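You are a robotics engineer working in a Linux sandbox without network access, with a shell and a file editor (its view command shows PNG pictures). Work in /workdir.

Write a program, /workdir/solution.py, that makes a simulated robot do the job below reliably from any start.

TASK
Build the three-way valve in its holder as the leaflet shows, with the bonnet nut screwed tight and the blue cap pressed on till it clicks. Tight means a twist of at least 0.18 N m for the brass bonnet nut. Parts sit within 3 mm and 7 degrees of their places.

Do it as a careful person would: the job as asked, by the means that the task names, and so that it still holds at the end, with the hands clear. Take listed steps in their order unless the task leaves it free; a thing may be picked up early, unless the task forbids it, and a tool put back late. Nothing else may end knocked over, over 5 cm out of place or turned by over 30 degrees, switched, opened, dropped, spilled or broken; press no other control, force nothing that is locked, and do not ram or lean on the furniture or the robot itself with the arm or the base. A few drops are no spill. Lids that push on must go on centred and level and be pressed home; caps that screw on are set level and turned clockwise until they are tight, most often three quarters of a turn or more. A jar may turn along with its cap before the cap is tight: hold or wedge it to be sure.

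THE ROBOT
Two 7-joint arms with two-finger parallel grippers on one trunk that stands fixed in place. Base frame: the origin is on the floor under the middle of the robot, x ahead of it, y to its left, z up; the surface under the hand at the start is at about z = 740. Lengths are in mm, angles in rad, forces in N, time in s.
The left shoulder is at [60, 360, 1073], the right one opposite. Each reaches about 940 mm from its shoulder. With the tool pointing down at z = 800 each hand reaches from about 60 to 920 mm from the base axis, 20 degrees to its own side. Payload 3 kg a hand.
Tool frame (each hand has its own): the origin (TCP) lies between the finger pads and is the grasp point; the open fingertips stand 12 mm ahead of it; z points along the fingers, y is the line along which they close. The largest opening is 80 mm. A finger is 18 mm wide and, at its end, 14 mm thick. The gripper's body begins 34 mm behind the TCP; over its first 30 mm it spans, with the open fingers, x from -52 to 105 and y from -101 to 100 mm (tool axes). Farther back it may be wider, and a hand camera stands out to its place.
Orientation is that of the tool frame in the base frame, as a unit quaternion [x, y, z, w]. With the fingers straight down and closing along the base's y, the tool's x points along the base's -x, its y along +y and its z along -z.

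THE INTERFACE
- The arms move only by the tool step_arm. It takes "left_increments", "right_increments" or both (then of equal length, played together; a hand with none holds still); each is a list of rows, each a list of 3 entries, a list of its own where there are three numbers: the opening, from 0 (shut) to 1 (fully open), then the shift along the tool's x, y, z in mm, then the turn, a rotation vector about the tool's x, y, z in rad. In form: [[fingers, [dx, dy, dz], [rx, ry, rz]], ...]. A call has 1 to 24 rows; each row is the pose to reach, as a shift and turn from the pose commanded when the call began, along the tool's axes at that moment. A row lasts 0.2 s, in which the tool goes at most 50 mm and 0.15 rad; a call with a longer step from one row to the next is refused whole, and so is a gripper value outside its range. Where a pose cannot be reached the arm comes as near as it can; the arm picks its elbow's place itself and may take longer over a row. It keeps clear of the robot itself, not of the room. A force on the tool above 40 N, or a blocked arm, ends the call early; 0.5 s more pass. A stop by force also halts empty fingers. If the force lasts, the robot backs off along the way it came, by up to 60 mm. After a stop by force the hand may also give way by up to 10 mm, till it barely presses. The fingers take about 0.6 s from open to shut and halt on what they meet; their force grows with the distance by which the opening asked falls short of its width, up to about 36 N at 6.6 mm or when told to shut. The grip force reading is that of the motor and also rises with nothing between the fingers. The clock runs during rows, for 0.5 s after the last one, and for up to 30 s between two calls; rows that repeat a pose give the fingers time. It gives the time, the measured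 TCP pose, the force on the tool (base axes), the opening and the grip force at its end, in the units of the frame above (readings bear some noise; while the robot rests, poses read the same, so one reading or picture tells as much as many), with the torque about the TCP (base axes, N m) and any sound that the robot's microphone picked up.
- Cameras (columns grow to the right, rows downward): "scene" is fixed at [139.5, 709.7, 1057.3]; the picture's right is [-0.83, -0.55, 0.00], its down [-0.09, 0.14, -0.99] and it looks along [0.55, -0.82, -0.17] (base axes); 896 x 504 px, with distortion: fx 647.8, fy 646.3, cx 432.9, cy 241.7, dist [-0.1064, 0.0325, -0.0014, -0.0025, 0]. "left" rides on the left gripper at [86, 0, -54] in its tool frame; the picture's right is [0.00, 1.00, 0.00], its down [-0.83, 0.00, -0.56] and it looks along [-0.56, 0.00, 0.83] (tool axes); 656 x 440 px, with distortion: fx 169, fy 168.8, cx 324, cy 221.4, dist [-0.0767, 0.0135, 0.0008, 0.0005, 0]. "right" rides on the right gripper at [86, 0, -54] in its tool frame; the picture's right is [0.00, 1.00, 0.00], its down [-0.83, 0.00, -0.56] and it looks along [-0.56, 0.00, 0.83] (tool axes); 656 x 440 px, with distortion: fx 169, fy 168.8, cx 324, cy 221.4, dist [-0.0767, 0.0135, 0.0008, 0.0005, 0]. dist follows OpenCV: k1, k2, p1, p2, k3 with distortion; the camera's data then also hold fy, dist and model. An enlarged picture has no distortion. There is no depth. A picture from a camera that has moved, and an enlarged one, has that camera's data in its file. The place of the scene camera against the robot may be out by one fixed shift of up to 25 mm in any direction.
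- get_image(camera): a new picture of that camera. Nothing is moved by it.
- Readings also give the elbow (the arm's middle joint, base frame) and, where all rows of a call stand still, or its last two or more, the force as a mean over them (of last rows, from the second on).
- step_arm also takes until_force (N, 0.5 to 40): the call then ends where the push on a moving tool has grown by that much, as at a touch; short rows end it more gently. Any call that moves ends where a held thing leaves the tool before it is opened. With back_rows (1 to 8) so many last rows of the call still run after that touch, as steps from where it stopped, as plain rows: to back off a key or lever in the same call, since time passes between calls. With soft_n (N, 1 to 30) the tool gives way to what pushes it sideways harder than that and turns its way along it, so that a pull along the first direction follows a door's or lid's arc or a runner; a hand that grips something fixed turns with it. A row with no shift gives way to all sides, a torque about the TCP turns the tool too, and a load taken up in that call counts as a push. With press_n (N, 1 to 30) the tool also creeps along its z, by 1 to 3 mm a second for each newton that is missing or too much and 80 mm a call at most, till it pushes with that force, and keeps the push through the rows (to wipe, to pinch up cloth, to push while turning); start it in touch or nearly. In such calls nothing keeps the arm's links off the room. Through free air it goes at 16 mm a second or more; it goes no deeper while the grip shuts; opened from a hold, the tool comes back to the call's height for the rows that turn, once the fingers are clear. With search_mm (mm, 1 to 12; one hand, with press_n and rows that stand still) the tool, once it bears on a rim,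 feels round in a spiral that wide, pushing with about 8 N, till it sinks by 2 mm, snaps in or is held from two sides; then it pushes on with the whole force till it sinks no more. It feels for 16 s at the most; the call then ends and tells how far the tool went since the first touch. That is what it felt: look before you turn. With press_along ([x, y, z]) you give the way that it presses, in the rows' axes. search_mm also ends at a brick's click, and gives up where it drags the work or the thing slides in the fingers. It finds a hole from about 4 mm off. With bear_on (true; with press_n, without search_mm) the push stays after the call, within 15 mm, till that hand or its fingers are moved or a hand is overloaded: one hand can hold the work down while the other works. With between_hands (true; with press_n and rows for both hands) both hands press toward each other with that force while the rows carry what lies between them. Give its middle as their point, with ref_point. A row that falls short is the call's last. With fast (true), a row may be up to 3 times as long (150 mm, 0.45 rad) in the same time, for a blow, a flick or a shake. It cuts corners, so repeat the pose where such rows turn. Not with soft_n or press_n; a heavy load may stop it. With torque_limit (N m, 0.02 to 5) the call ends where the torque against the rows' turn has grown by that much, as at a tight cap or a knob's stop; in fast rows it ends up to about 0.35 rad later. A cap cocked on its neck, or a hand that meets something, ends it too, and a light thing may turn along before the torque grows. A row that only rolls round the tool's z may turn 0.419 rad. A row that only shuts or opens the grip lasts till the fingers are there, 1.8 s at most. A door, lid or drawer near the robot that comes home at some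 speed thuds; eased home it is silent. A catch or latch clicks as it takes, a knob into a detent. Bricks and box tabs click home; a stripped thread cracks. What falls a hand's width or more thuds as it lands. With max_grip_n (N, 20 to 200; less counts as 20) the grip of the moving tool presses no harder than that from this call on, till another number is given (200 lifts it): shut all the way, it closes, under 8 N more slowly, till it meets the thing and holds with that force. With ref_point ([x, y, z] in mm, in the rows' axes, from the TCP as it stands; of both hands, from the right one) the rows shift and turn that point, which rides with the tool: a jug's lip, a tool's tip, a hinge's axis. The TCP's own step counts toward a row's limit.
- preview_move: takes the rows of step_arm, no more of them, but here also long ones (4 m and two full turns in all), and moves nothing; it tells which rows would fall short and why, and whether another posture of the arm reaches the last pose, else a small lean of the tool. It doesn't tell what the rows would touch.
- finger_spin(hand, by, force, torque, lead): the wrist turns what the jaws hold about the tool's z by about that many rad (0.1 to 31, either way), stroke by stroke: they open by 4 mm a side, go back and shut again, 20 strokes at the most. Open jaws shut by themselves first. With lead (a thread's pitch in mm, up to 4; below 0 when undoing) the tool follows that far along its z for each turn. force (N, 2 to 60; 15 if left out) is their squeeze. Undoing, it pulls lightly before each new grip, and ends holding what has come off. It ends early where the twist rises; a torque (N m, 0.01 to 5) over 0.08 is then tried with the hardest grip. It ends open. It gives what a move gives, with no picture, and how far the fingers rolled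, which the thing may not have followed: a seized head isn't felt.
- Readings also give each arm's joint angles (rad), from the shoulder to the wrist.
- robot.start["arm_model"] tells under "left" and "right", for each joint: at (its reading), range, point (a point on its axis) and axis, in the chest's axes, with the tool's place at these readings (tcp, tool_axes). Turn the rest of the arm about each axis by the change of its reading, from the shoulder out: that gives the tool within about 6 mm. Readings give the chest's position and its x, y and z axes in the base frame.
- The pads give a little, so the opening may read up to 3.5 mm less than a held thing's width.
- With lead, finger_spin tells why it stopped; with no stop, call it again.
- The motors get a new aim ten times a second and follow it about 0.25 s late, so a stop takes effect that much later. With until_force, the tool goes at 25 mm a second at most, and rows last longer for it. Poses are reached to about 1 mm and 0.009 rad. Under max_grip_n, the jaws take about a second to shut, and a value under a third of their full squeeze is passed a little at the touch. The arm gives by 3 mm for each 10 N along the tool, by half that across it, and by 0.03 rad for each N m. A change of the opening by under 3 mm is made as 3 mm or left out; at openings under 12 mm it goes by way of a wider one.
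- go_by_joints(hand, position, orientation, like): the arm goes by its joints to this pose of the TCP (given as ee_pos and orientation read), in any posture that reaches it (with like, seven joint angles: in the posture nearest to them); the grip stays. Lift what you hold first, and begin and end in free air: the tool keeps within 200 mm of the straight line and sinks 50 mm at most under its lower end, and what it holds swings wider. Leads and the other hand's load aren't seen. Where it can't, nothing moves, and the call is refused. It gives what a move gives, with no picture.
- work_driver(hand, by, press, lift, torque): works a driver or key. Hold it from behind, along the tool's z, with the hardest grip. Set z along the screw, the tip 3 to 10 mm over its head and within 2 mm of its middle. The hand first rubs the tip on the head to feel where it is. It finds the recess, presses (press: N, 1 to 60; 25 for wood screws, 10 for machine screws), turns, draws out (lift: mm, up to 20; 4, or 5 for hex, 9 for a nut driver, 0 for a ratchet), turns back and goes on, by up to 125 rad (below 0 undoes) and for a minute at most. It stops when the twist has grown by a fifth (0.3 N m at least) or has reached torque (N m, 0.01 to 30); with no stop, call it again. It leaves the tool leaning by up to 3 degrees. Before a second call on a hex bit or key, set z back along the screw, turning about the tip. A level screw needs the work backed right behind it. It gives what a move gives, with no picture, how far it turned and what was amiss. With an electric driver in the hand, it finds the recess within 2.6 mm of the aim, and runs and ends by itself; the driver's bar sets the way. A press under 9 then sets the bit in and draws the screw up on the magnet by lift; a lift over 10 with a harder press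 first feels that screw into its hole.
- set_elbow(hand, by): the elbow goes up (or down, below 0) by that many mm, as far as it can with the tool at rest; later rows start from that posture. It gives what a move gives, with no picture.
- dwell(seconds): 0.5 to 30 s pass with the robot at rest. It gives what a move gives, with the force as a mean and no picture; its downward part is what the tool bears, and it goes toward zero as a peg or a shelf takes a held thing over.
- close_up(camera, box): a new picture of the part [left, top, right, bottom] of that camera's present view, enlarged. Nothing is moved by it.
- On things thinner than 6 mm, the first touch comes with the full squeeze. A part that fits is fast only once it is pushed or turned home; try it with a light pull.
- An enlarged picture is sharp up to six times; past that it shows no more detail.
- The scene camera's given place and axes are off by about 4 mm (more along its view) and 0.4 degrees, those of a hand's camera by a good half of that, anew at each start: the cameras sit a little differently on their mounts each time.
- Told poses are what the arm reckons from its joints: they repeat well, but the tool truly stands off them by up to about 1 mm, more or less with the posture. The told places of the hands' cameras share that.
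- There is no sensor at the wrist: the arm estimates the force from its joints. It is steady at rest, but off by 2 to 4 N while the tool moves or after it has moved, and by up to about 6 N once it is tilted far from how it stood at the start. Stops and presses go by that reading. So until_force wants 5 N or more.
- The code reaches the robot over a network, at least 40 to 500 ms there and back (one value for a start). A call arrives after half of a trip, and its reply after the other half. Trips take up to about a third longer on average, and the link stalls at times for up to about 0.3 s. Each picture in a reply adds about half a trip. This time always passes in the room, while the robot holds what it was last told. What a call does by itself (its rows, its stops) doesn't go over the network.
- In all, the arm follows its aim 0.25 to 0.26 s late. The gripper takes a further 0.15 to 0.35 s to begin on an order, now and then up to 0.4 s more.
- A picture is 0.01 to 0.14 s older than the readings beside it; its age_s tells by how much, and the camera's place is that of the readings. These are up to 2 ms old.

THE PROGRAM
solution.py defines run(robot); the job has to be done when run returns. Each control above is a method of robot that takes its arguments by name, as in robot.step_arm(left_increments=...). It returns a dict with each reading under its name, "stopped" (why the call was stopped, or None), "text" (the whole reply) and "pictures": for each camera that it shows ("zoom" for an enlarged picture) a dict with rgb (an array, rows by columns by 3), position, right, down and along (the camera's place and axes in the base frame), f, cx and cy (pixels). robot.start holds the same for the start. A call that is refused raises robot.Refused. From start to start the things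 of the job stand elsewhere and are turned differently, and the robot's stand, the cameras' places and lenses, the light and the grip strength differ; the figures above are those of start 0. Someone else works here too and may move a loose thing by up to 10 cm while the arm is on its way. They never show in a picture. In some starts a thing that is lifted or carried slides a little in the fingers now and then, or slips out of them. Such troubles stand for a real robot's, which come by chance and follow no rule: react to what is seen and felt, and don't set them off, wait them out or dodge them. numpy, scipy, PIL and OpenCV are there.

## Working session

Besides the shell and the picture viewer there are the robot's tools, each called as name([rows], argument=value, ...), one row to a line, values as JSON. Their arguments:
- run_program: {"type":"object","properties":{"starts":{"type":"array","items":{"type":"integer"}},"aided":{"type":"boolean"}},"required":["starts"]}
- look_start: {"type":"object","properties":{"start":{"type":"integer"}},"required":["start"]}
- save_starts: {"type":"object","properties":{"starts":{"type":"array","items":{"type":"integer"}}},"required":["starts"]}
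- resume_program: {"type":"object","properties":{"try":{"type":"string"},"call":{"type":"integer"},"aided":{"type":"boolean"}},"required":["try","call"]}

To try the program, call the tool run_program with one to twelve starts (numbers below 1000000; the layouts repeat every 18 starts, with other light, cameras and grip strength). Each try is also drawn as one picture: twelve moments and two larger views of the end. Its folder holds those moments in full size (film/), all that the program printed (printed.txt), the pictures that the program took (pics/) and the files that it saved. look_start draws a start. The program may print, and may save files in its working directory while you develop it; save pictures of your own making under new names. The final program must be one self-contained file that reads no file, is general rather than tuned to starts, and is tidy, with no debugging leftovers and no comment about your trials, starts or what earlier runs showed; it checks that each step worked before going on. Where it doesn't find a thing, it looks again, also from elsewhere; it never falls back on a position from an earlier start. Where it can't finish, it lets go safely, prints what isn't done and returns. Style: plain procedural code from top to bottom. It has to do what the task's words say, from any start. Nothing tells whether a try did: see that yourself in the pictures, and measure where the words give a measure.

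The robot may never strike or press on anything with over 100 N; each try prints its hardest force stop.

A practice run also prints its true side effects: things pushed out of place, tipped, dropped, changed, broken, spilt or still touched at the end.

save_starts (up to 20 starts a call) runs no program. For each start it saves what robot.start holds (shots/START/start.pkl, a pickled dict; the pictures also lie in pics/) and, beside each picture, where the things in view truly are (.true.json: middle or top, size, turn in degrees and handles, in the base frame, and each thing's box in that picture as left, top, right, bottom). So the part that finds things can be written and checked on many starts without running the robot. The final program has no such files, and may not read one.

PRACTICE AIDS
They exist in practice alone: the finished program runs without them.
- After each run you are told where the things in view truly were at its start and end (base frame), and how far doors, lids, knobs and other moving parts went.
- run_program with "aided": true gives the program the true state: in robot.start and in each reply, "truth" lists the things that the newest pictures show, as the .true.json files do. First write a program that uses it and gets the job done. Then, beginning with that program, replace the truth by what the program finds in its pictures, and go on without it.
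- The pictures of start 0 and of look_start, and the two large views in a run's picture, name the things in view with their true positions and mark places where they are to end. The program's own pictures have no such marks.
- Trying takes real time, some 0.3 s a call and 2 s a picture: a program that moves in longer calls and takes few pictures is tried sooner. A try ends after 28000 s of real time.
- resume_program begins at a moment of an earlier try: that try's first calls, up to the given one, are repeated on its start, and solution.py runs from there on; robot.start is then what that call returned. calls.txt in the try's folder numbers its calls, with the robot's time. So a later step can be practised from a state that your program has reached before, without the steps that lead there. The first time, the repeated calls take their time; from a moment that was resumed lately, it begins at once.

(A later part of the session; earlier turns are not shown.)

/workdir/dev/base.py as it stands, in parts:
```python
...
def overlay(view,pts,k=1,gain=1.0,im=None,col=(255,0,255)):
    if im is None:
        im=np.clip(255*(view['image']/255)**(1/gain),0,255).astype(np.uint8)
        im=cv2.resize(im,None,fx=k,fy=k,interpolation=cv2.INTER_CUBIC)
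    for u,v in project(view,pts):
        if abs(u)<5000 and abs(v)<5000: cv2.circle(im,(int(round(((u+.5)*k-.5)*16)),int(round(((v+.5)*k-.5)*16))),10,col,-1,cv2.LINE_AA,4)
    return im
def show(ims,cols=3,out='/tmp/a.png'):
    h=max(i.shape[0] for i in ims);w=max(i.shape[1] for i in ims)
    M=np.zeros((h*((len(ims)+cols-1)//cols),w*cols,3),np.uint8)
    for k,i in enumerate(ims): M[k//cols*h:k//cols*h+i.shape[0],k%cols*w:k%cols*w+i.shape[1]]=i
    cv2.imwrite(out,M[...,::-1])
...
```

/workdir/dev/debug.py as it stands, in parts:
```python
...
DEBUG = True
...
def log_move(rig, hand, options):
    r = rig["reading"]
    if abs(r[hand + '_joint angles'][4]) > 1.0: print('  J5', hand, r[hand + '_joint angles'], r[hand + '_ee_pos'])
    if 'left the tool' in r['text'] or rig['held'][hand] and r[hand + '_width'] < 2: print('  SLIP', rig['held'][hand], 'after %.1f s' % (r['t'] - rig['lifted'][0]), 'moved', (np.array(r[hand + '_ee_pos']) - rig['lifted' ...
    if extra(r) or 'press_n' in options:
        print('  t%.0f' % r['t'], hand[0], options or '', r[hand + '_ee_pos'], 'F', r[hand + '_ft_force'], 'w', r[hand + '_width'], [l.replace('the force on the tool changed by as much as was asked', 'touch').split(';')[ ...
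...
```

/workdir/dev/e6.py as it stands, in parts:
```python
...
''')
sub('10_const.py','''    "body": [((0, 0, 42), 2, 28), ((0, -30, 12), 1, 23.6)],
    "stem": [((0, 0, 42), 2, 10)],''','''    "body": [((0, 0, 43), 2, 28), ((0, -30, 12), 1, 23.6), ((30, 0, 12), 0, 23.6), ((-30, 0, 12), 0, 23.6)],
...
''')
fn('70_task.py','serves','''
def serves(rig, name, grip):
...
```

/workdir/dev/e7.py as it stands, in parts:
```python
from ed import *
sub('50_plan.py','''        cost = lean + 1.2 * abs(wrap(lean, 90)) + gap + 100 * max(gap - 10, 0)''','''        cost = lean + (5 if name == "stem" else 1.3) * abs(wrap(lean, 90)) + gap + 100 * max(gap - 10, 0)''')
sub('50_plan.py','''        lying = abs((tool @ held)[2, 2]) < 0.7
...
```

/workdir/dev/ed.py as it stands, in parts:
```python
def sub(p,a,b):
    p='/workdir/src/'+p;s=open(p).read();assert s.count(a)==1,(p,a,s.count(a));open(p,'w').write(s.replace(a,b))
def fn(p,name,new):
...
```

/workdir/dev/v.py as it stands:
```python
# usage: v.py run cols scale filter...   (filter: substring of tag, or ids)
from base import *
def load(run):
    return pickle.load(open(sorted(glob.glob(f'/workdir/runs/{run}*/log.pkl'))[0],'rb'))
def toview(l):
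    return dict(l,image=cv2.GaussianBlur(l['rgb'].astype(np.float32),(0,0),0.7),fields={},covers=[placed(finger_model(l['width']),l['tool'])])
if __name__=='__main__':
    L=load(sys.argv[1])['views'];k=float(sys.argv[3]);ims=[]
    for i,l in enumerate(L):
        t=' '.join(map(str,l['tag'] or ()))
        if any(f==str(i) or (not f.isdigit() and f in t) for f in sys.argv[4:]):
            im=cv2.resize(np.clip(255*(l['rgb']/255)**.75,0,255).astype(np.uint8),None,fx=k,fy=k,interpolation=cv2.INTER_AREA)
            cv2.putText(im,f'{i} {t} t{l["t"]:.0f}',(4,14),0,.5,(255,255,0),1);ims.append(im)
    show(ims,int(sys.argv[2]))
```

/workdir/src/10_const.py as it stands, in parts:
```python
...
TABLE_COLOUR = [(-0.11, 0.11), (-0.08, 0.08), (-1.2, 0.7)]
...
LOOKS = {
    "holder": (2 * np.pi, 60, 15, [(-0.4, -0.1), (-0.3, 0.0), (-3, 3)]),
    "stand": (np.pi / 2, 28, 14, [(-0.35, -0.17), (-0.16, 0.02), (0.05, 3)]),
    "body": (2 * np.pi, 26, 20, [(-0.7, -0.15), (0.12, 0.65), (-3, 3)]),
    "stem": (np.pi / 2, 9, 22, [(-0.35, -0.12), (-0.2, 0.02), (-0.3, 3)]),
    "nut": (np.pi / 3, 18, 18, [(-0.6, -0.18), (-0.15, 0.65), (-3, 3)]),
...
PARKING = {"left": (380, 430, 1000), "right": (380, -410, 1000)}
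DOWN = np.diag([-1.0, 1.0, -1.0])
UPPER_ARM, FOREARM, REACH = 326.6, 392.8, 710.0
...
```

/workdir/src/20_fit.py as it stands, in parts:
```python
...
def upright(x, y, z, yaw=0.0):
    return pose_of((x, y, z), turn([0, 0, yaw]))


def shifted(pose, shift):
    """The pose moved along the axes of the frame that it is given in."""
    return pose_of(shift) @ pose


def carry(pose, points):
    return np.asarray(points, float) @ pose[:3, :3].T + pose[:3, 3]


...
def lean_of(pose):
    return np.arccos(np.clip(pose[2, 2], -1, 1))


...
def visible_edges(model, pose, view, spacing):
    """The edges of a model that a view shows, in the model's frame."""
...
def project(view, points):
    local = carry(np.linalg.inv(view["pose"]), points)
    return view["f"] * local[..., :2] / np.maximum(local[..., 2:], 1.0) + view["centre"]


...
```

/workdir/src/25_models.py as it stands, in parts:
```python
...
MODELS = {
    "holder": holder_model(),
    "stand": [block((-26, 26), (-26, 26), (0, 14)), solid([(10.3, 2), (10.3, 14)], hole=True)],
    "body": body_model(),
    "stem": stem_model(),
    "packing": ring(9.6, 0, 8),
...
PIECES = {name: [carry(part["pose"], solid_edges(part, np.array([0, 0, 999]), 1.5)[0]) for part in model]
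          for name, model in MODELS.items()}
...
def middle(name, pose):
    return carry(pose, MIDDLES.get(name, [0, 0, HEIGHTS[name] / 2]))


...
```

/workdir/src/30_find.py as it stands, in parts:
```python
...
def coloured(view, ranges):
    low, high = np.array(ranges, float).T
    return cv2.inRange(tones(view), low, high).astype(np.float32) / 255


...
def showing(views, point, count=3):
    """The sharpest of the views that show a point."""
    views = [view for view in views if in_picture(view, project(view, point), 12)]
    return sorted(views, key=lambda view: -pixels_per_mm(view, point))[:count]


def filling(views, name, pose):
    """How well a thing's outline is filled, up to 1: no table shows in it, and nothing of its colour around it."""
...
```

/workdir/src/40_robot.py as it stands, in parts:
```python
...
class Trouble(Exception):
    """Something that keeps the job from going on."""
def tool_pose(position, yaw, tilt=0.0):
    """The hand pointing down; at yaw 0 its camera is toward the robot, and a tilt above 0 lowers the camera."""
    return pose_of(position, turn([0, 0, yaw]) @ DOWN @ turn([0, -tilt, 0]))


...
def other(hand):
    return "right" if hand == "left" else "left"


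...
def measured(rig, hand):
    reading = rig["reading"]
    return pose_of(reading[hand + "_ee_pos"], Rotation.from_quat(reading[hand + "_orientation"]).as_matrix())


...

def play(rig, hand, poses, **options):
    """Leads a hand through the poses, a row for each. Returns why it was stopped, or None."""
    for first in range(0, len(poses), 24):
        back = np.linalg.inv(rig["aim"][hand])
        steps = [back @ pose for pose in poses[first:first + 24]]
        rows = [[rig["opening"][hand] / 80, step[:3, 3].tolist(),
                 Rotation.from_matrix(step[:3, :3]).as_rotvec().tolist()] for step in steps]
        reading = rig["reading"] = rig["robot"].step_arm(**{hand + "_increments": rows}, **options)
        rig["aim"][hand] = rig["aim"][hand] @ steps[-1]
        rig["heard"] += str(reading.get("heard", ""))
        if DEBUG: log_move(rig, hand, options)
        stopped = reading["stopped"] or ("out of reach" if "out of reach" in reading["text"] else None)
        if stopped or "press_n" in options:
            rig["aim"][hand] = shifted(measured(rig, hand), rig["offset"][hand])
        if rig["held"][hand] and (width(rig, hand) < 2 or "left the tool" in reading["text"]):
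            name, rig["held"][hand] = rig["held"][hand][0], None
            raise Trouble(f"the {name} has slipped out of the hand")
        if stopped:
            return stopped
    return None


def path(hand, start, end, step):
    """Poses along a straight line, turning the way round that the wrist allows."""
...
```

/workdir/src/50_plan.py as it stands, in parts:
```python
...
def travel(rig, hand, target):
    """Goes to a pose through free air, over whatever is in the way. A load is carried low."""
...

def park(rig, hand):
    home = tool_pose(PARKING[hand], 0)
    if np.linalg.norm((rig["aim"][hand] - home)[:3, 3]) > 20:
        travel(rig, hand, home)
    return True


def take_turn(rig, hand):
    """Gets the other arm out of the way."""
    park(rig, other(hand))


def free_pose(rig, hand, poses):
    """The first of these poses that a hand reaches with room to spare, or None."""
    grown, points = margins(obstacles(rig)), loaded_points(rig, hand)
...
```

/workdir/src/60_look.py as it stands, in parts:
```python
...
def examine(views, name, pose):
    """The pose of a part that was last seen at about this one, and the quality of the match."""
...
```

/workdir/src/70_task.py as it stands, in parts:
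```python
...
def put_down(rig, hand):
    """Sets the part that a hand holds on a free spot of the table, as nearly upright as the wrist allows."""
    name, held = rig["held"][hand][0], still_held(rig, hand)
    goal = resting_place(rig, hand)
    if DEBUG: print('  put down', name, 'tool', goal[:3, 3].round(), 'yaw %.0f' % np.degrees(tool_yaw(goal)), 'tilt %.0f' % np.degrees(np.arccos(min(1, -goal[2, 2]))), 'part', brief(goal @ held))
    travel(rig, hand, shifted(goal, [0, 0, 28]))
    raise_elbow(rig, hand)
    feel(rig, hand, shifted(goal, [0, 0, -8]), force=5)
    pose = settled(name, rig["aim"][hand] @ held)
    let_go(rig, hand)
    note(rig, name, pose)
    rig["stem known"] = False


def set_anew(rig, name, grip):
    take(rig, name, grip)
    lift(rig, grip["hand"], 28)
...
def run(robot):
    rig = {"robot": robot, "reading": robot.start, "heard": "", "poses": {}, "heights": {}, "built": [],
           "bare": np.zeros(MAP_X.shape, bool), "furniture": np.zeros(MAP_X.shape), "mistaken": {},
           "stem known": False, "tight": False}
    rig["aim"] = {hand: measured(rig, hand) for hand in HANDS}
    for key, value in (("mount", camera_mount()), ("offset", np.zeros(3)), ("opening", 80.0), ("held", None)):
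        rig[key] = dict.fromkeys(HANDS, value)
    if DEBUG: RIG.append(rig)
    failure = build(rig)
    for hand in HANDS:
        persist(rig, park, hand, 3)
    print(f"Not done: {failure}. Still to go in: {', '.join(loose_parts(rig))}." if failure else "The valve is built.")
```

```bash
cd /workdir && ls runs | tail -12; grep -h -i -E "leant|blocked|limit" runs/*/printed.txt | cut -c1-330 | sort | uniq -c | sort -rn | head -30; cat dev/ed.py dev/base.py dev/t7.py dev/t9.py dev/p1.py
```

```text
025_start2
025_start6
026_start11
026_start13
026_start2
026_start6
027_start1
027_start3
027_start4
028_start1
028_start3
029_start3
      7 Mishap: the right arm was stopped on its way (stopped in row 2 (right hand): the arm was blocked (forearm on something outside); the commanded pose is now the measured one).
      2 Mishap: the right arm was stopped on its way (stopped in row 4 (right hand): the arm was blocked (forearm on something outside); the commanded pose is now the measured one).
      1 Not done: the left arm was stopped on its way (stopped in row 5 (right hand): the force on the tool passed its limit at 40 N (the readings are from after the stop) (hand on the other arm); the commanded pose is now the measured one). Still to go in: body, stem, packing, gland, nut, dust, handle, cap.
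      1 Mishap: the right arm was stopped on its way (stopped in row 9 (right hand): the arm was blocked; the commanded pose is now the measured one).
      1 Mishap: the right arm was stopped on its way (stopped in row 9 (right hand): the arm was blocked (forearm on something outside); the commanded pose is now the measured one).
      1 Mishap: the right arm was stopped on its way (stopped in row 7 (right hand): the arm was blocked (forearm on something outside); the commanded pose is now the measured one).
      1 Mishap: the right arm was stopped on its way (stopped in row 3 (right hand): the arm was blocked (forearm on something outside); the commanded pose is now the measured one).
      1 Mishap: the right arm was stopped on its way (stopped in row 18 (right hand): the arm was blocked (forearm on something outside); the commanded pose is now the measured one).
      1 Mishap: the left arm was stopped on its way (stopped in row 12 (left hand): the force on the tool passed its limit at 40 N (the readings are from after the stop) (hand on the other arm); the commanded pose is now the measured one).
      1 <run_path>.Trouble: the right arm was stopped on its way (stopped in row 4 (right hand): the arm was blocked (forearm on something outside); the commanded pose is now the measured one)
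      1   t75 r  [619.9, -397.1, 850.2] F [0.2, -1.9, -1.7] w 30.4 ['the right forearm leant on something, up to 40 N', 'hardest press of base, trunk or arm so far: 46 N', 'stops so far: 3, the hardest at 40 N', 'stopped in row 4 (right hand): the arm was blocked (forearm on something outside)']
      1   t70 r {'until_force': 7} [621.3, -399.8, 784.4] F [0.5, -1.1, 2.1] w 30.4 ['the right forearm leant on something, up to 46 N', 'hardest press of base, trunk or arm so far: 46 N', 'stops so far: 2, the hardest at 40 N', 'stopped in row 8 (right hand): the arm was blocked (forearm on something outside)']
      1   t59 r {'until_force': 7} [620.0, -399.3, 755.4] F [2.6, -1.2, 1.6] w 30.4 ['stops so far: 1, the hardest at 40 N', 'stopped in row 21 (right hand): the force on the tool passed its limit at 40 N (the readin']
      1   t358 l  [487.8, 365.7, 1005.6] F [-0.2, 0.3, 1.0] w 80.0 ['stops so far: 1, the hardest at 40 N', 'stopped in row 5 (right hand): the force on the tool passed its limit at 40 N (the reading']
      1   t198 l  [497.3, -239.8, 980.0] F [-0.3, -0.8, -0.1] w 79.4 ['stops so far: 1, the hardest at 40 N', 'stopped in row 12 (left hand): the force on the tool passed its limit at 40 N (the reading']
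      1   t1413 r  [585.2, -198.7, 894.1] F [0.1, -1.0, -0.6] w 80.2 ['the right forearm leant on something, up to 201 N', 'hardest press of base, trunk or arm so far: 189 N', 'stops so far: 14', 'stopped in row 2 (right hand): the arm was blocked (forearm on something outside)']
      1   t1411 r  [598.4, -210.3, 887.8] F [-1.5, -1.7, -0.7] w 80.2 ['the right forearm leant on something, up to 59 N', 'hardest press of base, trunk or arm so far: 53 N', 'stops so far: 13', 'stopped in row 2 (right hand): the arm was blocked (forearm on something outside)']
      1   t1409 r  [606.7, -218.3, 883.6] F [0.3, -1.7, -0.4] w 80.2 ['the right forearm leant on something, up to 62 N', 'hardest press of base, trunk or arm so far: 53 N', 'stops so far: 12', 'stopped in row 2 (right hand): the arm was blocked (forearm on something outside)']
      1   t1407 r  [615.6, -227.1, 879.6] F [0.0, -1.5, -0.8] w 80.2 ['the right forearm leant on something, up to 56 N', 'hardest press of base, trunk or arm so far: 53 N', 'stops so far: 11', 'stopped in row 2 (right hand): the arm was blocked (forearm on something outside)']
      1   t1404 r  [623.5, -235.5, 874.1] F [-0.8, -2.2, -1.5] w 80.2 ['the right forearm leant on something, up to 60 N', 'hardest press of base, trunk or arm so far: 53 N', 'stops so far: 10', 'stopped in row 2 (right hand): the arm was blocked (forearm on something outside)']
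      1   t1402 r  [631.9, -244.1, 869.4] F [0.2, -2.0, -0.4] w 80.2 ['the right forearm leant on something, up to 41 N', 'hardest press of base, trunk or arm so far: 53 N', 'stops so far: 9', 'stopped in row 4 (right hand): the arm was blocked (forearm on something outside)']
      1   t1400 r  [616.8, -250.0, 877.4] F [-1.9, -0.5, -0.6] w 80.2 ['the right forearm leant on something, up to 23 N', 'hardest press of base, trunk or arm so far: 53 N', 'stops so far: 8', 'stopped in row 9 (right hand): the arm was blocked (forearm on something outside)']
      1   t1397 r  [556.4, -209.2, 911.1] F [-1.2, -1.7, -0.7] w 80.2 ['the right forearm leant on something, up to 53 N', 'hardest press of base, trunk or arm so far: 53 N', 'stops so far: 7', 'stopped in row 2 (right hand): the arm was blocked (forearm on something outside)']
      1   t1394 r  [565.4, -214.4, 905.9] F [-1.7, -1.6, -0.5] w 80.2 ['the right forearm leant on something, up to 52 N', 'hardest press of base, trunk or arm so far: 53 N', 'stops so far: 6', 'stopped in row 18 (right hand): the arm was blocked (forearm on something outside)']
      1   t1380 r  [698.9, -43.2, 855.3] F [0.6, -1.1, -1.4] w 80.2 ['the right forearm leant on something, up to 17 N', 'hardest press of base, trunk or arm so far: 53 N', 'stops so far: 5']
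      1   t1374 r  [397.5, -373.0, 998.6] F [-0.2, 0.4, -0.6] w 80.2 ['the right forearm leant on something, up to 27 N', 'hardest press of base, trunk or arm so far: 53 N', 'stops so far: 5', 'stopped in row 4 (right hand): the arm was blocked (forearm on something outside)']
      1   t1372 r  [416.4, -334.0, 998.2] F [0.6, -0.1, -0.9] w 80.2 ['the right forearm leant on something, up to 50 N', 'hardest press of base, trunk or arm so far: 53 N', 'stops so far: 4', 'stopped in row 2 (right hand): the arm was blocked (forearm on something outside)']
      1   t1369 r  [419.3, -330.4, 999.0] F [0.3, 0.8, -1.3] w 80.2 ['the right forearm leant on something, up to 49 N', 'hardest press of base, trunk or arm so far: 53 N', 'stops so far: 3', 'stopped in row 7 (right hand): the arm was blocked (forearm on something outside)']
      1   t1296 r  [391.4, -385.6, 997.4] F [-0.4, -0.2, -1.5] w 80.2 ['the right forearm leant on something, up to 57 N', 'hardest press of base, trunk or arm so far: 53 N', 'stops so far: 2', 'stopped in row 3 (right hand): the arm was blocked (forearm on something outside)']
      1   t1294 r  [400.6, -370.6, 999.5] F [0.2, -0.1, -0.9] w 80.2 ['the right forearm leant on something, up to 32 N', 'stops so far: 1', 'stopped in row 9 (right hand): the arm was blocked']
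def sub(p,a,b):
    p='/workdir/src/'+p;s=open(p).read();assert s.count(a)==1,(p,a,s.count(a));open(p,'w').write(s.replace(a,b))
def fn(p,name,new):
    import re
    p='/workdir/src/'+p;s=open(p).read()
    m=re.search(r'^def %s\(.*?(?=^\S|\Z)'%name,s,re.S|re.M)
    a=m.start();rest=s[s.index('\n',a):]
    m2=re.search(r'\n\n\n(?=\S)|\Z',rest);b=s.index('\n',a)+m2.start()
    tail=s[b:] if s[b:].strip() else '\n'
    open(p,'w').write(s[:a]+new.strip('\n')+tail if new.strip() else s[:a]+tail.lstrip('\n'))
import sys;sys.path.insert(0,'/workdir/dev')
from data import *
DEBUG=False
for f in sorted(glob.glob('/workdir/src/[1-8]*.py')): exec(compile(open(f).read(),f,'exec'))
np.set_printoptions(precision=3,suppress=True,linewidth=170)
_a=np.radians(34.25)
MOUNT=pose_of([85.3,0,-55],np.array([[0,1,0],[-np.cos(_a),0,-np.sin(_a)],[-np.sin(_a),0,np.cos(_a)]]).T)
def told(z):
    C=np.stack([z['right'],z['down'],z['along']],1)
    return pose_of(z['position'],Rotation.from_matrix(C).as_matrix())
def mkview(z,pose,covers=()):
    return dict(pose=pose,f=z['f'],centre=np.array([z['cx'],z['cy']]),image=cv2.GaussianBlur(z['rgb'].astype(np.float32),(0,0),0.7),covers=list(covers),rgb=z["rgb"],fields={})
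def overlay(view,pts,k=1,gain=1.0,im=None,col=(255,0,255)):
    if im is None:
        im=np.clip(255*(view['image']/255)**(1/gain),0,255).astype(np.uint8)
        im=cv2.resize(im,None,fx=k,fy=k,interpolation=cv2.INTER_CUBIC)
    for u,v in project(view,pts):
        if abs(u)<5000 and abs(v)<5000: cv2.circle(im,(int(round(((u+.5)*k-.5)*16)),int(round(((v+.5)*k-.5)*16))),10,col,-1,cv2.LINE_AA,4)
    return im
def show(ims,cols=3,out='/tmp/a.png'):
    h=max(i.shape[0] for i in ims);w=max(i.shape[1] for i in ims)
    M=np.zeros((h*((len(ims)+cols-1)//cols),w*cols,3),np.uint8)
    for k,i in enumerate(ims): M[k//cols*h:k//cols*h+i.shape[0],k%cols*w:k%cols*w+i.shape[1]]=i
    cv2.imwrite(out,M[...,::-1])
def views_of(S,C,f):
    return [dict(mkview(z,told(z)@C[h]),hand=h,tag=t,r=r) for h,z,r,t in S if f(h,t)]
def ray(v,uv):
    d=v['pose'][:3,:3]@np.r_[(np.array(uv)-v['centre'])/v['f'],1];return v['pose'][:3,3],unit(d)
def onz(v,uv,z):
    o,d=ray(v,uv);return o+d*(z-o[2])/d[2]
def true_pose(n,t):
    c=t['centre'];P=upright(c[0],c[1],740,np.radians(t['yaw']))
    return P@upright(0,12,0) if n=='body' else P
from p1 import *
import os,time
for s in sys.argv[1:]:
    s,_,first=s.partition(':')
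    D=load(s);L=D['views'];T=D['rig']['aim'].get('truth')
    if first: V=[toview(l) for l in L[int(first):int(first)+16]];truth={}
    elif T: V=[toview(l) for l in L if l['tag']==('survey',)];truth={n:np.array(t['centre']) for n,t in T.items()}
    else: V=[toview(l) for l in L[6:22]];truth={n:middle(n,p) for n,p in L[22]['poses'].items()}
    rig={'poses':{},'heights':{},'mistaken':{}}
    bare=bare_table(V);rig['furniture']=furniture_heights(bare);rig['table']=open_table(bare,rig['furniture'])
    out=[];t=time.time()
    for n in LOOKS:
        allowed=rig['table']&(obstacles(rig)==0)
        k=len(colour_peaks(V,n,allowed,20))
        p,q=search(V,n,allowed)
        if q>.5: note(rig,n,p)
        out.append('%s[%d] '%(n[:4],k)+('None' if p is None else '%.2f/%.0f'%(q,np.degrees(lean_of(p)))+(' e%.0f'%np.linalg.norm((middle(n,p)-truth[n])[:2]) if n in truth else ' %s'%middle(n,p)[:2].round())))
    print(s[-7:],' '.join(out),'%.0fs'%(time.time()-t),flush=True)
from p1 import *
import base
base.DEBUG=True
s,first,n=sys.argv[1:4]
D=load(s);L=D['views'];V=[toview(l) for l in L[int(first):int(first)+16]]
rig={'poses':{},'heights':{},'mistaken':{}}
bare=bare_table(V);rig['furniture']=furniture_heights(bare);rig['table']=open_table(bare,rig['furniture'])
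for m in LOOKS:
    if m==n: break
    note(rig,m,L[int(first)]['poses'].get(m,L[22]['poses'].get(m)))
A=rig['table']&(obstacles(rig)==0)
print([(a[:2],b[:2].round()) for a,b in colour_peaks(V,n,A,6)])
p,q=search(V,n,A);print(p[:3,3],lean_of(p),q)
from v import *
import base
def rig_at(run,first,built=()):
    D=load(run);L=D['views'];V=[toview(l) for l in L[first:first+16]]
    bare=bare_table(V);F=furniture_heights(bare)
    rig={'poses':{},'heights':{},'built':list(built),'furniture':F,'table':open_table(bare,F),'mistaken':{}}
    for n,p in L[first]['poses'].items(): note(rig,n,p)
    return rig,V
if __name__=='__main__':
    rig,V=rig_at('027_start3',69,['body'])
    p,q=search(V,'stem',rig['table']&(obstacles(rig)==0));print(p,q)
    note(rig,'stem',p)
    print(plan(rig,'stem'))
    grown=margins(obstacles(rig,'stem'))
    for g,size in grasp_poses('stem',p):
        print(g[:3,3].round(),round(np.degrees(tool_yaw(g))),round(np.degrees(np.arccos(-g[2,2]))),[(reachable(h,g),reachable(h,drawn_back(g)),clearance(grown,with_wrist(h,g,hand_points(size+11)))) for h in HANDS],fouls('stem',p,g,size+11),fouls('stem',p,g,size+22))
```

```bash
cd /workdir && python3 - <<'E'
import sys;sys.path.insert(0,'dev')
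from ed import *
sub('10_const.py','''DOWN = np.diag''','''PARKED_JOINTS = [-0.2, -0.6, 0.0, 2.85, 0.0, 0.9, -0.2]
DOWN = np.diag''')
fn('50_plan.py','park','''
def park(rig, hand):
    """Draws an arm back and sets its posture right, which drifts as it works."""
    home = tool_pose(PARKING[hand], 0)
    if np.linalg.norm((rig["aim"][hand] - home)[:3, 3]) > 20:
        travel(rig, hand, home)
    if drift(rig, hand) > 0.25:
        if DEBUG: print('  posture', hand, rig['reading'][hand + '_joint angles'])
        rig["reading"] = rig["robot"].go_by_joints(hand=hand, position=list(PARKING[hand]), orientation=[0, 1, 0, 0],
                                                   like=PARKED_JOINTS)
        rig["aim"][hand] = shifted(measured(rig, hand), rig["offset"][hand])
    return True
''')
fn('50_plan.py','take_turn','''
def take_turn(rig, hand):
    """Gets the other arm out of the way, and this one into a good posture."""
    park(rig, other(hand))
    if drift(rig, hand) > 0.6:
        park(rig, hand)
''')
sub('40_robot.py','''def play(rig''','''def drift(rig, hand):
    """How far the upper arm is rolled out of the posture in which the elbow stands upright."""
    return abs(rig["reading"][hand + "_joint angles"][2])


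def play(rig''')
sub('40_robot.py','''        if rig["held"][hand] and (width''','''        if "was blocked" in reading["text"] or "leant on" in reading["text"]:
            rig["bumps"] += 1
            rig["reading"] = rig["robot"].set_elbow(hand=hand, by=200)
            raise Trouble(f"the {hand} arm has met something")
        if rig["held"][hand] and (width''')
sub('70_task.py','''            rig["stem known"] = False
    return False
''','''            rig["stem known"] = False
        if rig["bumps"] > 2:
            break
    return False
''')
sub('70_task.py','''"stem known": False, "tight": False}''','''"stem known": False, "tight": False, "bumps": 0}''')
E
sed -i "s/if abs(r\[hand + '_joint angles'\]\[4\]) > 1.0: print('  J5'/if abs(r[hand + '_joint angles'][4]) > 1.0 or abs(r[hand + '_joint angles'][2]) > 0.8: print('  J5'/" dev/debug.py; cat dev/v.py dev/t4.py; ls runs; grep -n "leant on" -B2 -A6 runs/028_start1/printed.txt | head -40
```

```text
# usage: v.py run cols scale filter...   (filter: substring of tag, or ids)
from base import *
def load(run):
    return pickle.load(open(sorted(glob.glob(f'/workdir/runs/{run}*/log.pkl'))[0],'rb'))
def toview(l):
    return dict(l,image=cv2.GaussianBlur(l['rgb'].astype(np.float32),(0,0),0.7),fields={},covers=[placed(finger_model(l['width']),l['tool'])])
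if __name__=='__main__':
    L=load(sys.argv[1])['views'];k=float(sys.argv[3]);ims=[]
    for i,l in enumerate(L):
        t=' '.join(map(str,l['tag'] or ()))
        if any(f==str(i) or (not f.isdigit() and f in t) for f in sys.argv[4:]):
            im=cv2.resize(np.clip(255*(l['rgb']/255)**.75,0,255).astype(np.uint8),None,fx=k,fy=k,interpolation=cv2.INTER_AREA)
            cv2.putText(im,f'{i} {t} t{l["t"]:.0f}',(4,14),0,.5,(255,255,0),1);ims.append(im)
    show(ims,int(sys.argv[2]))
from p1 import *
for s in sys.argv[1:]:
    D=load(s);L=D['views'];T=D['rig']['aim']['truth']
    for n in ORDER:
        V=[toview(l) for l in L if l['tag']==(n,'tumbled')]
        if not V: continue
        c=np.array(T[n]['centre']);radius=LOOKS[n][1];point=np.array([c[0]+3,c[1]-2,740]);out=[]
        for tumble in [(0,0)]+TUMBLES[n]:
            poses=rest_poses(n,tumble,point)
            groups=[poses[k:k+9] for k in range(0,36,9)] if n=='body' else [poses]
            found=[match_resting(V,n,g,5+radius/2,.6+radius/40) for g in groups]
            sc=sorted([(q+filling(V,n,p),q,filling(V,n,p)) for p,q in found])[::-1]
            out.append('%d:'%tumble[1]+'|'.join('%.2f,%.2f'%x[1:] for x in sc[:2 if sc[0][0]>1.3 else 1]))
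        print(s[-2:],n,T[n]['tilt'],' '.join(out))
002_start0
003_start0
004_start0
005_start0
005_start1
005_start2
005_start3
005_start4
005_start5
005_start6
005_start7
005_start8
006_start10
006_start11
006_start12
006_start13
006_start14
006_start15
006_start16
006_start17
006_start9
007_start0
008_start8
009_start8
010_start8
011_start8
012_start8
013_start8
014_start14
015_start14
016_start8
017_start8
018_start6
019_start0
019_start14
019_start9
020_start0
020_start9
021_start0
022_start0
023_start19
023_start20
023_start21
023_start22
023_start23
023_start24
024_start25
024_start27
024_start29
025_start11
025_start13
025_start2
025_start6
026_start11
026_start13
026_start2
026_start6
027_start1
027_start3
027_start4
028_start1
028_start3
029_start3
665-    nut (0, 90) [629.89 125.26] [618.4 121.1 757. ] 0.31
666-survey nut [562.8  23.7 762.1] yaw 90.0 lean 180.0 0.65
667:  t1294 r  [400.6, -370.6, 999.5] F [0.2, -0.1, -0.9] w 80.2 ['the right forearm leant on something, up to 32 N', 'stops so far: 1', 'stopped in row 9 (right hand): the arm was blocked']
668-Mishap: the right arm was stopped on its way (stopped in row 9 (right hand): the arm was blocked; the commanded pose is now the measured one).
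669:  t1296 r  [391.4, -385.6, 997.4] F [-0.4, -0.2, -1.5] w 80.2 ['the right forearm leant on something, up to 57 N', 'hardest press of base, trunk or arm so far: 53 N', 'stops so far: 2', 'stopped in row 3 (right hand): the arm was blocked (forearm on something outside)']
670-Mishap: the right arm was stopped on its way (stopped in row 3 (right hand): the arm was blocked (forearm on something outside); the commanded pose is now the measured one).
671-  t1298 r  [380.1, -411.2, 999.8] F [-0.1, 0.6, -1.7] w 80.2 ['hardest press of base, trunk or arm so far: 53 N', 'stops so far: 2']
672-  t1302 l  [585.9, 206.5, 863.6] F [1.3, -0.7, 0.0] w 80.2 ['hardest press of base, trunk or arm so far: 53 N', 'stops so far: 2']
673-  t1305 l  [512.6, 194.2, 853.3] F [2.9, 0.4, 0.7] w 80.2 ['hardest press of base, trunk or arm so far: 53 N', 'stops so far: 2']
674-  rests [(0.48, 0), (0.41, 90), (0.41, 90)]
675-t1305 stem left direct tilt 0 yaw 10 table [510.6 192.4 740. ] yaw 29.7 lean 0.0 0.48
--
729-    nut (0, 90) [719.11 287.83] [742.1 292.4 757. ] 0.48
730-survey nut [563.7  23.8 761.9] yaw -26.6 lean 180.0 0.61
731:  t1369 r  [419.3, -330.4, 999.0] F [0.3, 0.8, -1.3] w 80.2 ['the right forearm leant on something, up to 49 N', 'hardest press of base, trunk or arm so far: 53 N', 'stops so far: 3', 'stopped in row 7 (right hand): the arm was blocked (forearm on something outside)']
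732-Mishap: the right arm was stopped on its way (stopped in row 7 (right hand): the arm was blocked (forearm on something outside); the commanded pose is now the measured one).
733-NOTE FAILED stem t1369
734:  t1372 r  [416.4, -334.0, 998.2] F [0.6, -0.1, -0.9] w 80.2 ['the right forearm leant on something, up to 50 N', 'hardest press of base, trunk or arm so far: 53 N', 'stops so far: 4', 'stopped in row 2 (right hand): the arm was blocked (forearm on something outside)']
735-Mishap: the right arm was stopped on its way (stopped in row 2 (right hand): the arm was blocked (forearm on something outside); the commanded pose is now the measured one).
736:  t1374 r  [397.5, -373.0, 998.6] F [-0.2, 0.4, -0.6] w 80.2 ['the right forearm leant on something, up to 27 N', 'hardest press of base, trunk or arm so far: 53 N', 'stops so far: 5', 'stopped in row 4 (right hand): the arm was blocked (forearm on something outside)']
737-Mishap: the right arm was stopped on its way (stopped in row 4 (right hand): the arm was blocked (forearm on something outside); the commanded pose is now the measured one).
738-  J5 right [2.81, -1.065, -2.082, 1.667, -1.489, 1.018, -1.614] [698.9, -43.2, 855.3]
739:  t1380 r  [698.9, -43.2, 855.3] F [0.6, -1.1, -1.4] w 80.2 ['the right forearm leant on something, up to 17 N', 'hardest press of base, trunk or arm so far: 53 N', 'stops so far: 5']
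740-  J5 right [2.859, -1.244, -2.079, 1.534, -1.644, 0.944, -1.827] [723.3, -15.3, 812.4]
741-  t1382 r  [723.3, -15.3, 812.4] F [0.6, -1.1, -1.1] w 80.2 ['hardest press of base, trunk or arm so far: 53 N', 'stops so far: 5']
742-  J5 right [2.859, -1.721, -1.625, 1.262, -2.061, 1.257, -2.079] [782.7, -17.2, 801.5]
743-  t1384 r  [782.7, -17.2, 801.5] F [-0.2, 0.8, -0.6] w 80.2 ['right hand out of reach, approached as far as the arm can: row 4 (row 4: joint 1, 2 at its', 'hardest press of base, trunk or arm so far: 53 N', 'stops so far: 5']
744-Mishap: the right arm was stopped on its way (out of reach).
745-  J5 right [2.745, -1.524, -1.794, 1.548, -1.923, 1.19, -1.88] [722.9, -16.7, 811.1]
--
749-Mishap: the right arm was stopped on its way (out of reach).
750-  J5 right [2.162, -1.377, -1.532, 2.133, -1.454, 1.679, -0.319] [565.4, -214.4, 905.9]
751:  t1394 r  [565.4, -214.4, 905.9] F [-1.7, -1.6, -0.5] w 80.2 ['the right forearm leant on something, up to 52 N', 'hardest press of base, trunk or arm so far: 53 N', 'stops so far: 6', 'stopped in row 18 (right hand): the arm was blocked (forearm on something outside)']
752-Mishap: the right arm was stopped on its way (stopped in row 18 (right hand): the arm was blocked (forearm on something outside); the commanded pose is now the measured one).
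753-  J5 right [2.159, -1.365, -1.522, 2.147, -1.424, 1.681, -0.241] [556.4, -209.2, 911.1]
754:  t1397 r  [556.4, -209.2, 911.1] F [-1.2, -1.7, -0.7] w 80.2 ['the right forearm leant on something, up to 53 N', 'hardest press of base, trunk or arm so far: 53 N', 'stops so far: 7', 'stopped in row 2 (right hand): the arm was blocked (forearm on something outside)']
755-Mishap: the right arm was stopped on its way (stopped in row 2 (right hand): the arm was blocked (forearm on something outside); the commanded pose is now the measured one).
756-  J5 right [2.159, -1.403, -1.618, 1.95, -1.375, 1.581, 0.463] [616.8, -250.0, 877.4]
757:  t1400 r  [616.8, -250.0, 877.4] F [-1.9, -0.5, -0.6] w 80.2 ['the right forearm leant on something, up to 23 N', 'hardest press of base, trunk or arm so far: 53 N', 'stops so far: 8', 'stopped in row 9 (right hand): the arm was blocked (forearm on something outside)']
758-Mishap: the right arm was stopped on its way (stopped in row 9 (right hand): the arm was blocked (forearm on something outside); the commanded pose is now the measured one).
```

```bash
cd /workdir/dev && cat > u1.py <<'E'
from p1 import *
def parts(views,name,pose):
    out=[]
    for view in views:
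        outside = np.ones(view["image"].shape[:2], np.uint8)
        for points in PIECES[name]:
            cv2.fillConvexPoly(outside, cv2.convexHull(np.int32(project(view, carry(pose, points)) + 0.5)), 0)
        if (outside==0).sum(): out.append((coloured(view, LOOKS[name][3])[outside == 0].mean(),coloured(view, TABLE_COLOUR)[outside == 0].mean()))
    return np.mean(out,0)
if __name__=='__main__':
  for s in sys.argv[1:]:
    D=load(s);L=D['views'];V=[toview(l) for l in L[6:22]]
    o=[];c=[]
    for n,p in L[22]['poses'].items():
        near=showing(V,middle(n,p));o.append('%s %.2f'%(n[:4],parts(near,n,p)[0]))
        ids=[i for i,l in enumerate(L) if l['tag']==(n,'table')][:2]
        if len(ids)==2 and ids[1]+1<len(L):
            W=[toview(L[i]) for i in ids]
            q,qq=examine(W,n,L[ids[0]]['poses'][n]);c.append('%s %.2f(%.2f)'%(n[:4],parts(W,n,q)[0],qq))
    print(s[-7:],' '.join(sorted(o)));print('       ',' '.join(sorted(c)),flush=True)
E
export OMP_NUM_THREADS=1 OPENBLAS_NUM_THREADS=1; (python3 u1.py 020_start0 020_start9 023_start19 023_start20 023_start21 023_start22 > /tmp/u1a.txt &  python3 u1.py 023_start23 023_start24 024_start25 024_start27 024_start29 028_start1 028_start3 > /tmp/u1b.txt; wait); cat /tmp/u1a.txt /tmp/u1b.txt
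```

```text
_start0 body 0.58 cap 0.86 dust 0.79 glan 0.68 hand 0.86 hold 0.96 nut 0.70 pack 0.60 stan 0.70 stem 0.34
        body 0.60(0.81) cap 0.96(0.97) dust 0.89(0.78) glan 0.66(0.84) hand 0.93(0.90) nut 0.71(0.82) pack 0.84(0.82) stem 0.38(0.72)
_start9 body 0.64 cap 0.78 dust 0.83 glan 0.59 hand 0.89 hold 0.95 nut 0.59 pack 0.68 stan 0.69 stem 0.36
        body 0.66(0.80) cap 0.96(0.98) dust 0.90(0.93) glan 0.66(0.90) hand 0.97(0.88) nut 0.70(0.90) pack 0.67(0.89) stem 0.30(0.60)
start19 body 0.58 cap 0.83 dust 0.79 glan 0.60 hand 0.85 hold 0.92 nut 0.65 pack 0.55 stan 0.85 stem 0.36
        body 0.65(0.80) cap 0.94(0.91) dust 0.86(0.88) glan 0.58(0.82) hand 0.94(0.83) nut 0.70(0.85) pack 0.75(0.76) stem 0.38(0.76)
start20 body 0.59 cap 0.94 dust 0.82 glan 0.60 hand 0.92 hold 0.96 nut 0.86 pack 0.62 stan 0.76 stem 0.54
        body 0.63(0.78) cap 0.98(0.99) dust 0.43(0.45) glan 0.72(0.82) hand 0.98(0.87) nut 0.88(0.86) pack 0.79(0.72) stem 0.65(0.79)
start21 body 0.64 cap 0.83 dust 0.84 glan 0.60 hand 0.85 hold 0.95 nut 0.61 pack 0.33 stan 0.73 stem 0.29
        body 0.63(0.86) cap 0.96(0.98) dust 0.78(0.87) glan 0.69(0.73) hand 0.95(0.89) nut 0.49(0.80) pack 0.00(0.01) stem 0.29(0.75)
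start22 body 0.57 cap 0.88 dust 0.81 glan 0.61 hand 0.93 hold 0.96 nut 0.70 pack 0.79 stan 0.68 stem 0.42
        body 0.63(0.81) cap 0.97(0.96) dust 0.92(0.91) glan 0.63(0.86) hand 0.95(0.85) nut 0.76(0.87) pack 0.66(0.94) stem 0.44(0.71)
start23 body 0.56 cap 0.88 dust 0.82 glan 0.63 hand 0.92 hold 0.97 nut 0.63 pack 0.69 stan 0.71 stem 0.45
        body 0.71(0.83) cap 0.97(0.82) dust 0.41(0.41) glan 0.67(0.76) hand 0.94(0.85) nut 0.56(0.90) pack 0.81(0.83) stem 0.65(0.81)
start24 body 0.68 cap 0.91 dust 0.81 glan 0.64 hand 0.91 hold 0.96 nut 0.89 pack 0.62 stan 0.83 stem 0.41
        body 0.62(0.71) cap 0.97(0.97) dust 0.91(0.90) glan 0.73(0.90) hand 0.94(0.89) nut 0.70(0.92) pack 0.84(0.78) stem 0.64(0.79)
start25 body 0.61 cap 0.83 dust 0.76 glan 0.62 hand 0.87 hold 0.94 nut 0.65 pack 0.55 stan 0.79 stem 0.50
        body 0.71(0.84)
start27 body 0.66 cap 0.85 dust 0.83 glan 0.64 hand 0.91 hold 0.97 nut 0.62 pack 0.76 stan 0.71 stem 0.37
        body 0.65(0.81) glan 0.65(0.80) pack 0.67(0.89) stem 0.29(0.54)
start29 body 0.68 cap 0.84 dust 0.80 glan 0.66 hand 0.88 hold 0.94 nut 0.90 pack 0.72 stan 0.85 stem 0.34
        body 0.65(0.81)
_start1 body 0.60 cap 0.78 dust 0.78 glan 0.62 hand 0.86 hold 0.93 nut 0.66 pack 0.78 stan 0.86 stem 0.48
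        body 0.65(0.74) stem 0.42(0.74)
_start3 body 0.61 cap 0.82 dust 0.87 glan 0.61 hand 0.85 hold 0.95 nut 0.61 pack 0.54 stan 0.70 stem 0.30
        body 0.60(0.76) cap 0.96(0.98) hand 0.94(0.88) nut 0.53(0.77) stem 0.36(0.75)
```

```bash
cd /workdir/dev && cat > u2.py <<'E'
from u1 import *
ims=[]
for a in sys.argv[1:]:
    s,n=a.split(':')
    D=load(s);L=D['views']
    ids=[i for i,l in enumerate(L) if l['tag']==(n,'table')][:2]
    W=[toview(L[i]) for i in ids]
    q,qq=examine(W,n,L[ids[0]]['poses'][n])
    print(a,ids,L[ids[0]]['poses'][n][:3,3],q[:3,3],lean_of(q),qq,filling(W,n,q))
    for w in W:
        ims.append(overlay(w,carry(q,visible_edges(MODELS[n],q,w,1.5)[0]),0.6,1.3))
show(ims,4)
E
python3 u2.py 020_start9:stem 024_start27:stem 023_start20:dust 023_start21:packing 023_start23:dust
```

```text
020_start9:stem [22, 23] [840.657  91.899 740.026] [839.309  93.207 740.597] 1.4901161193847656e-08 0.60475636 0.5903929
024_start27:stem [22, 23] [840.516  91.806 740.08 ] [839.497  93.982 740.328] 1.4901161193847656e-08 0.5383029 0.5929865
023_start20:dust [89, 90] [ 641.582 -105.354  739.635] [ 641.687 -105.514  740.105] 0.0 0.445616 0.47959888
023_start21:packing [26, 27] [799.052  49.715 749.591] [811.734  37.451 740.001] 0.0 0.011688312 0.0
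023_start23:dust [70, 71] [ 723.683 -269.143  740.057] [ 723.055 -268.543  740.208] 0.0 0.4098048 0.46035033
```

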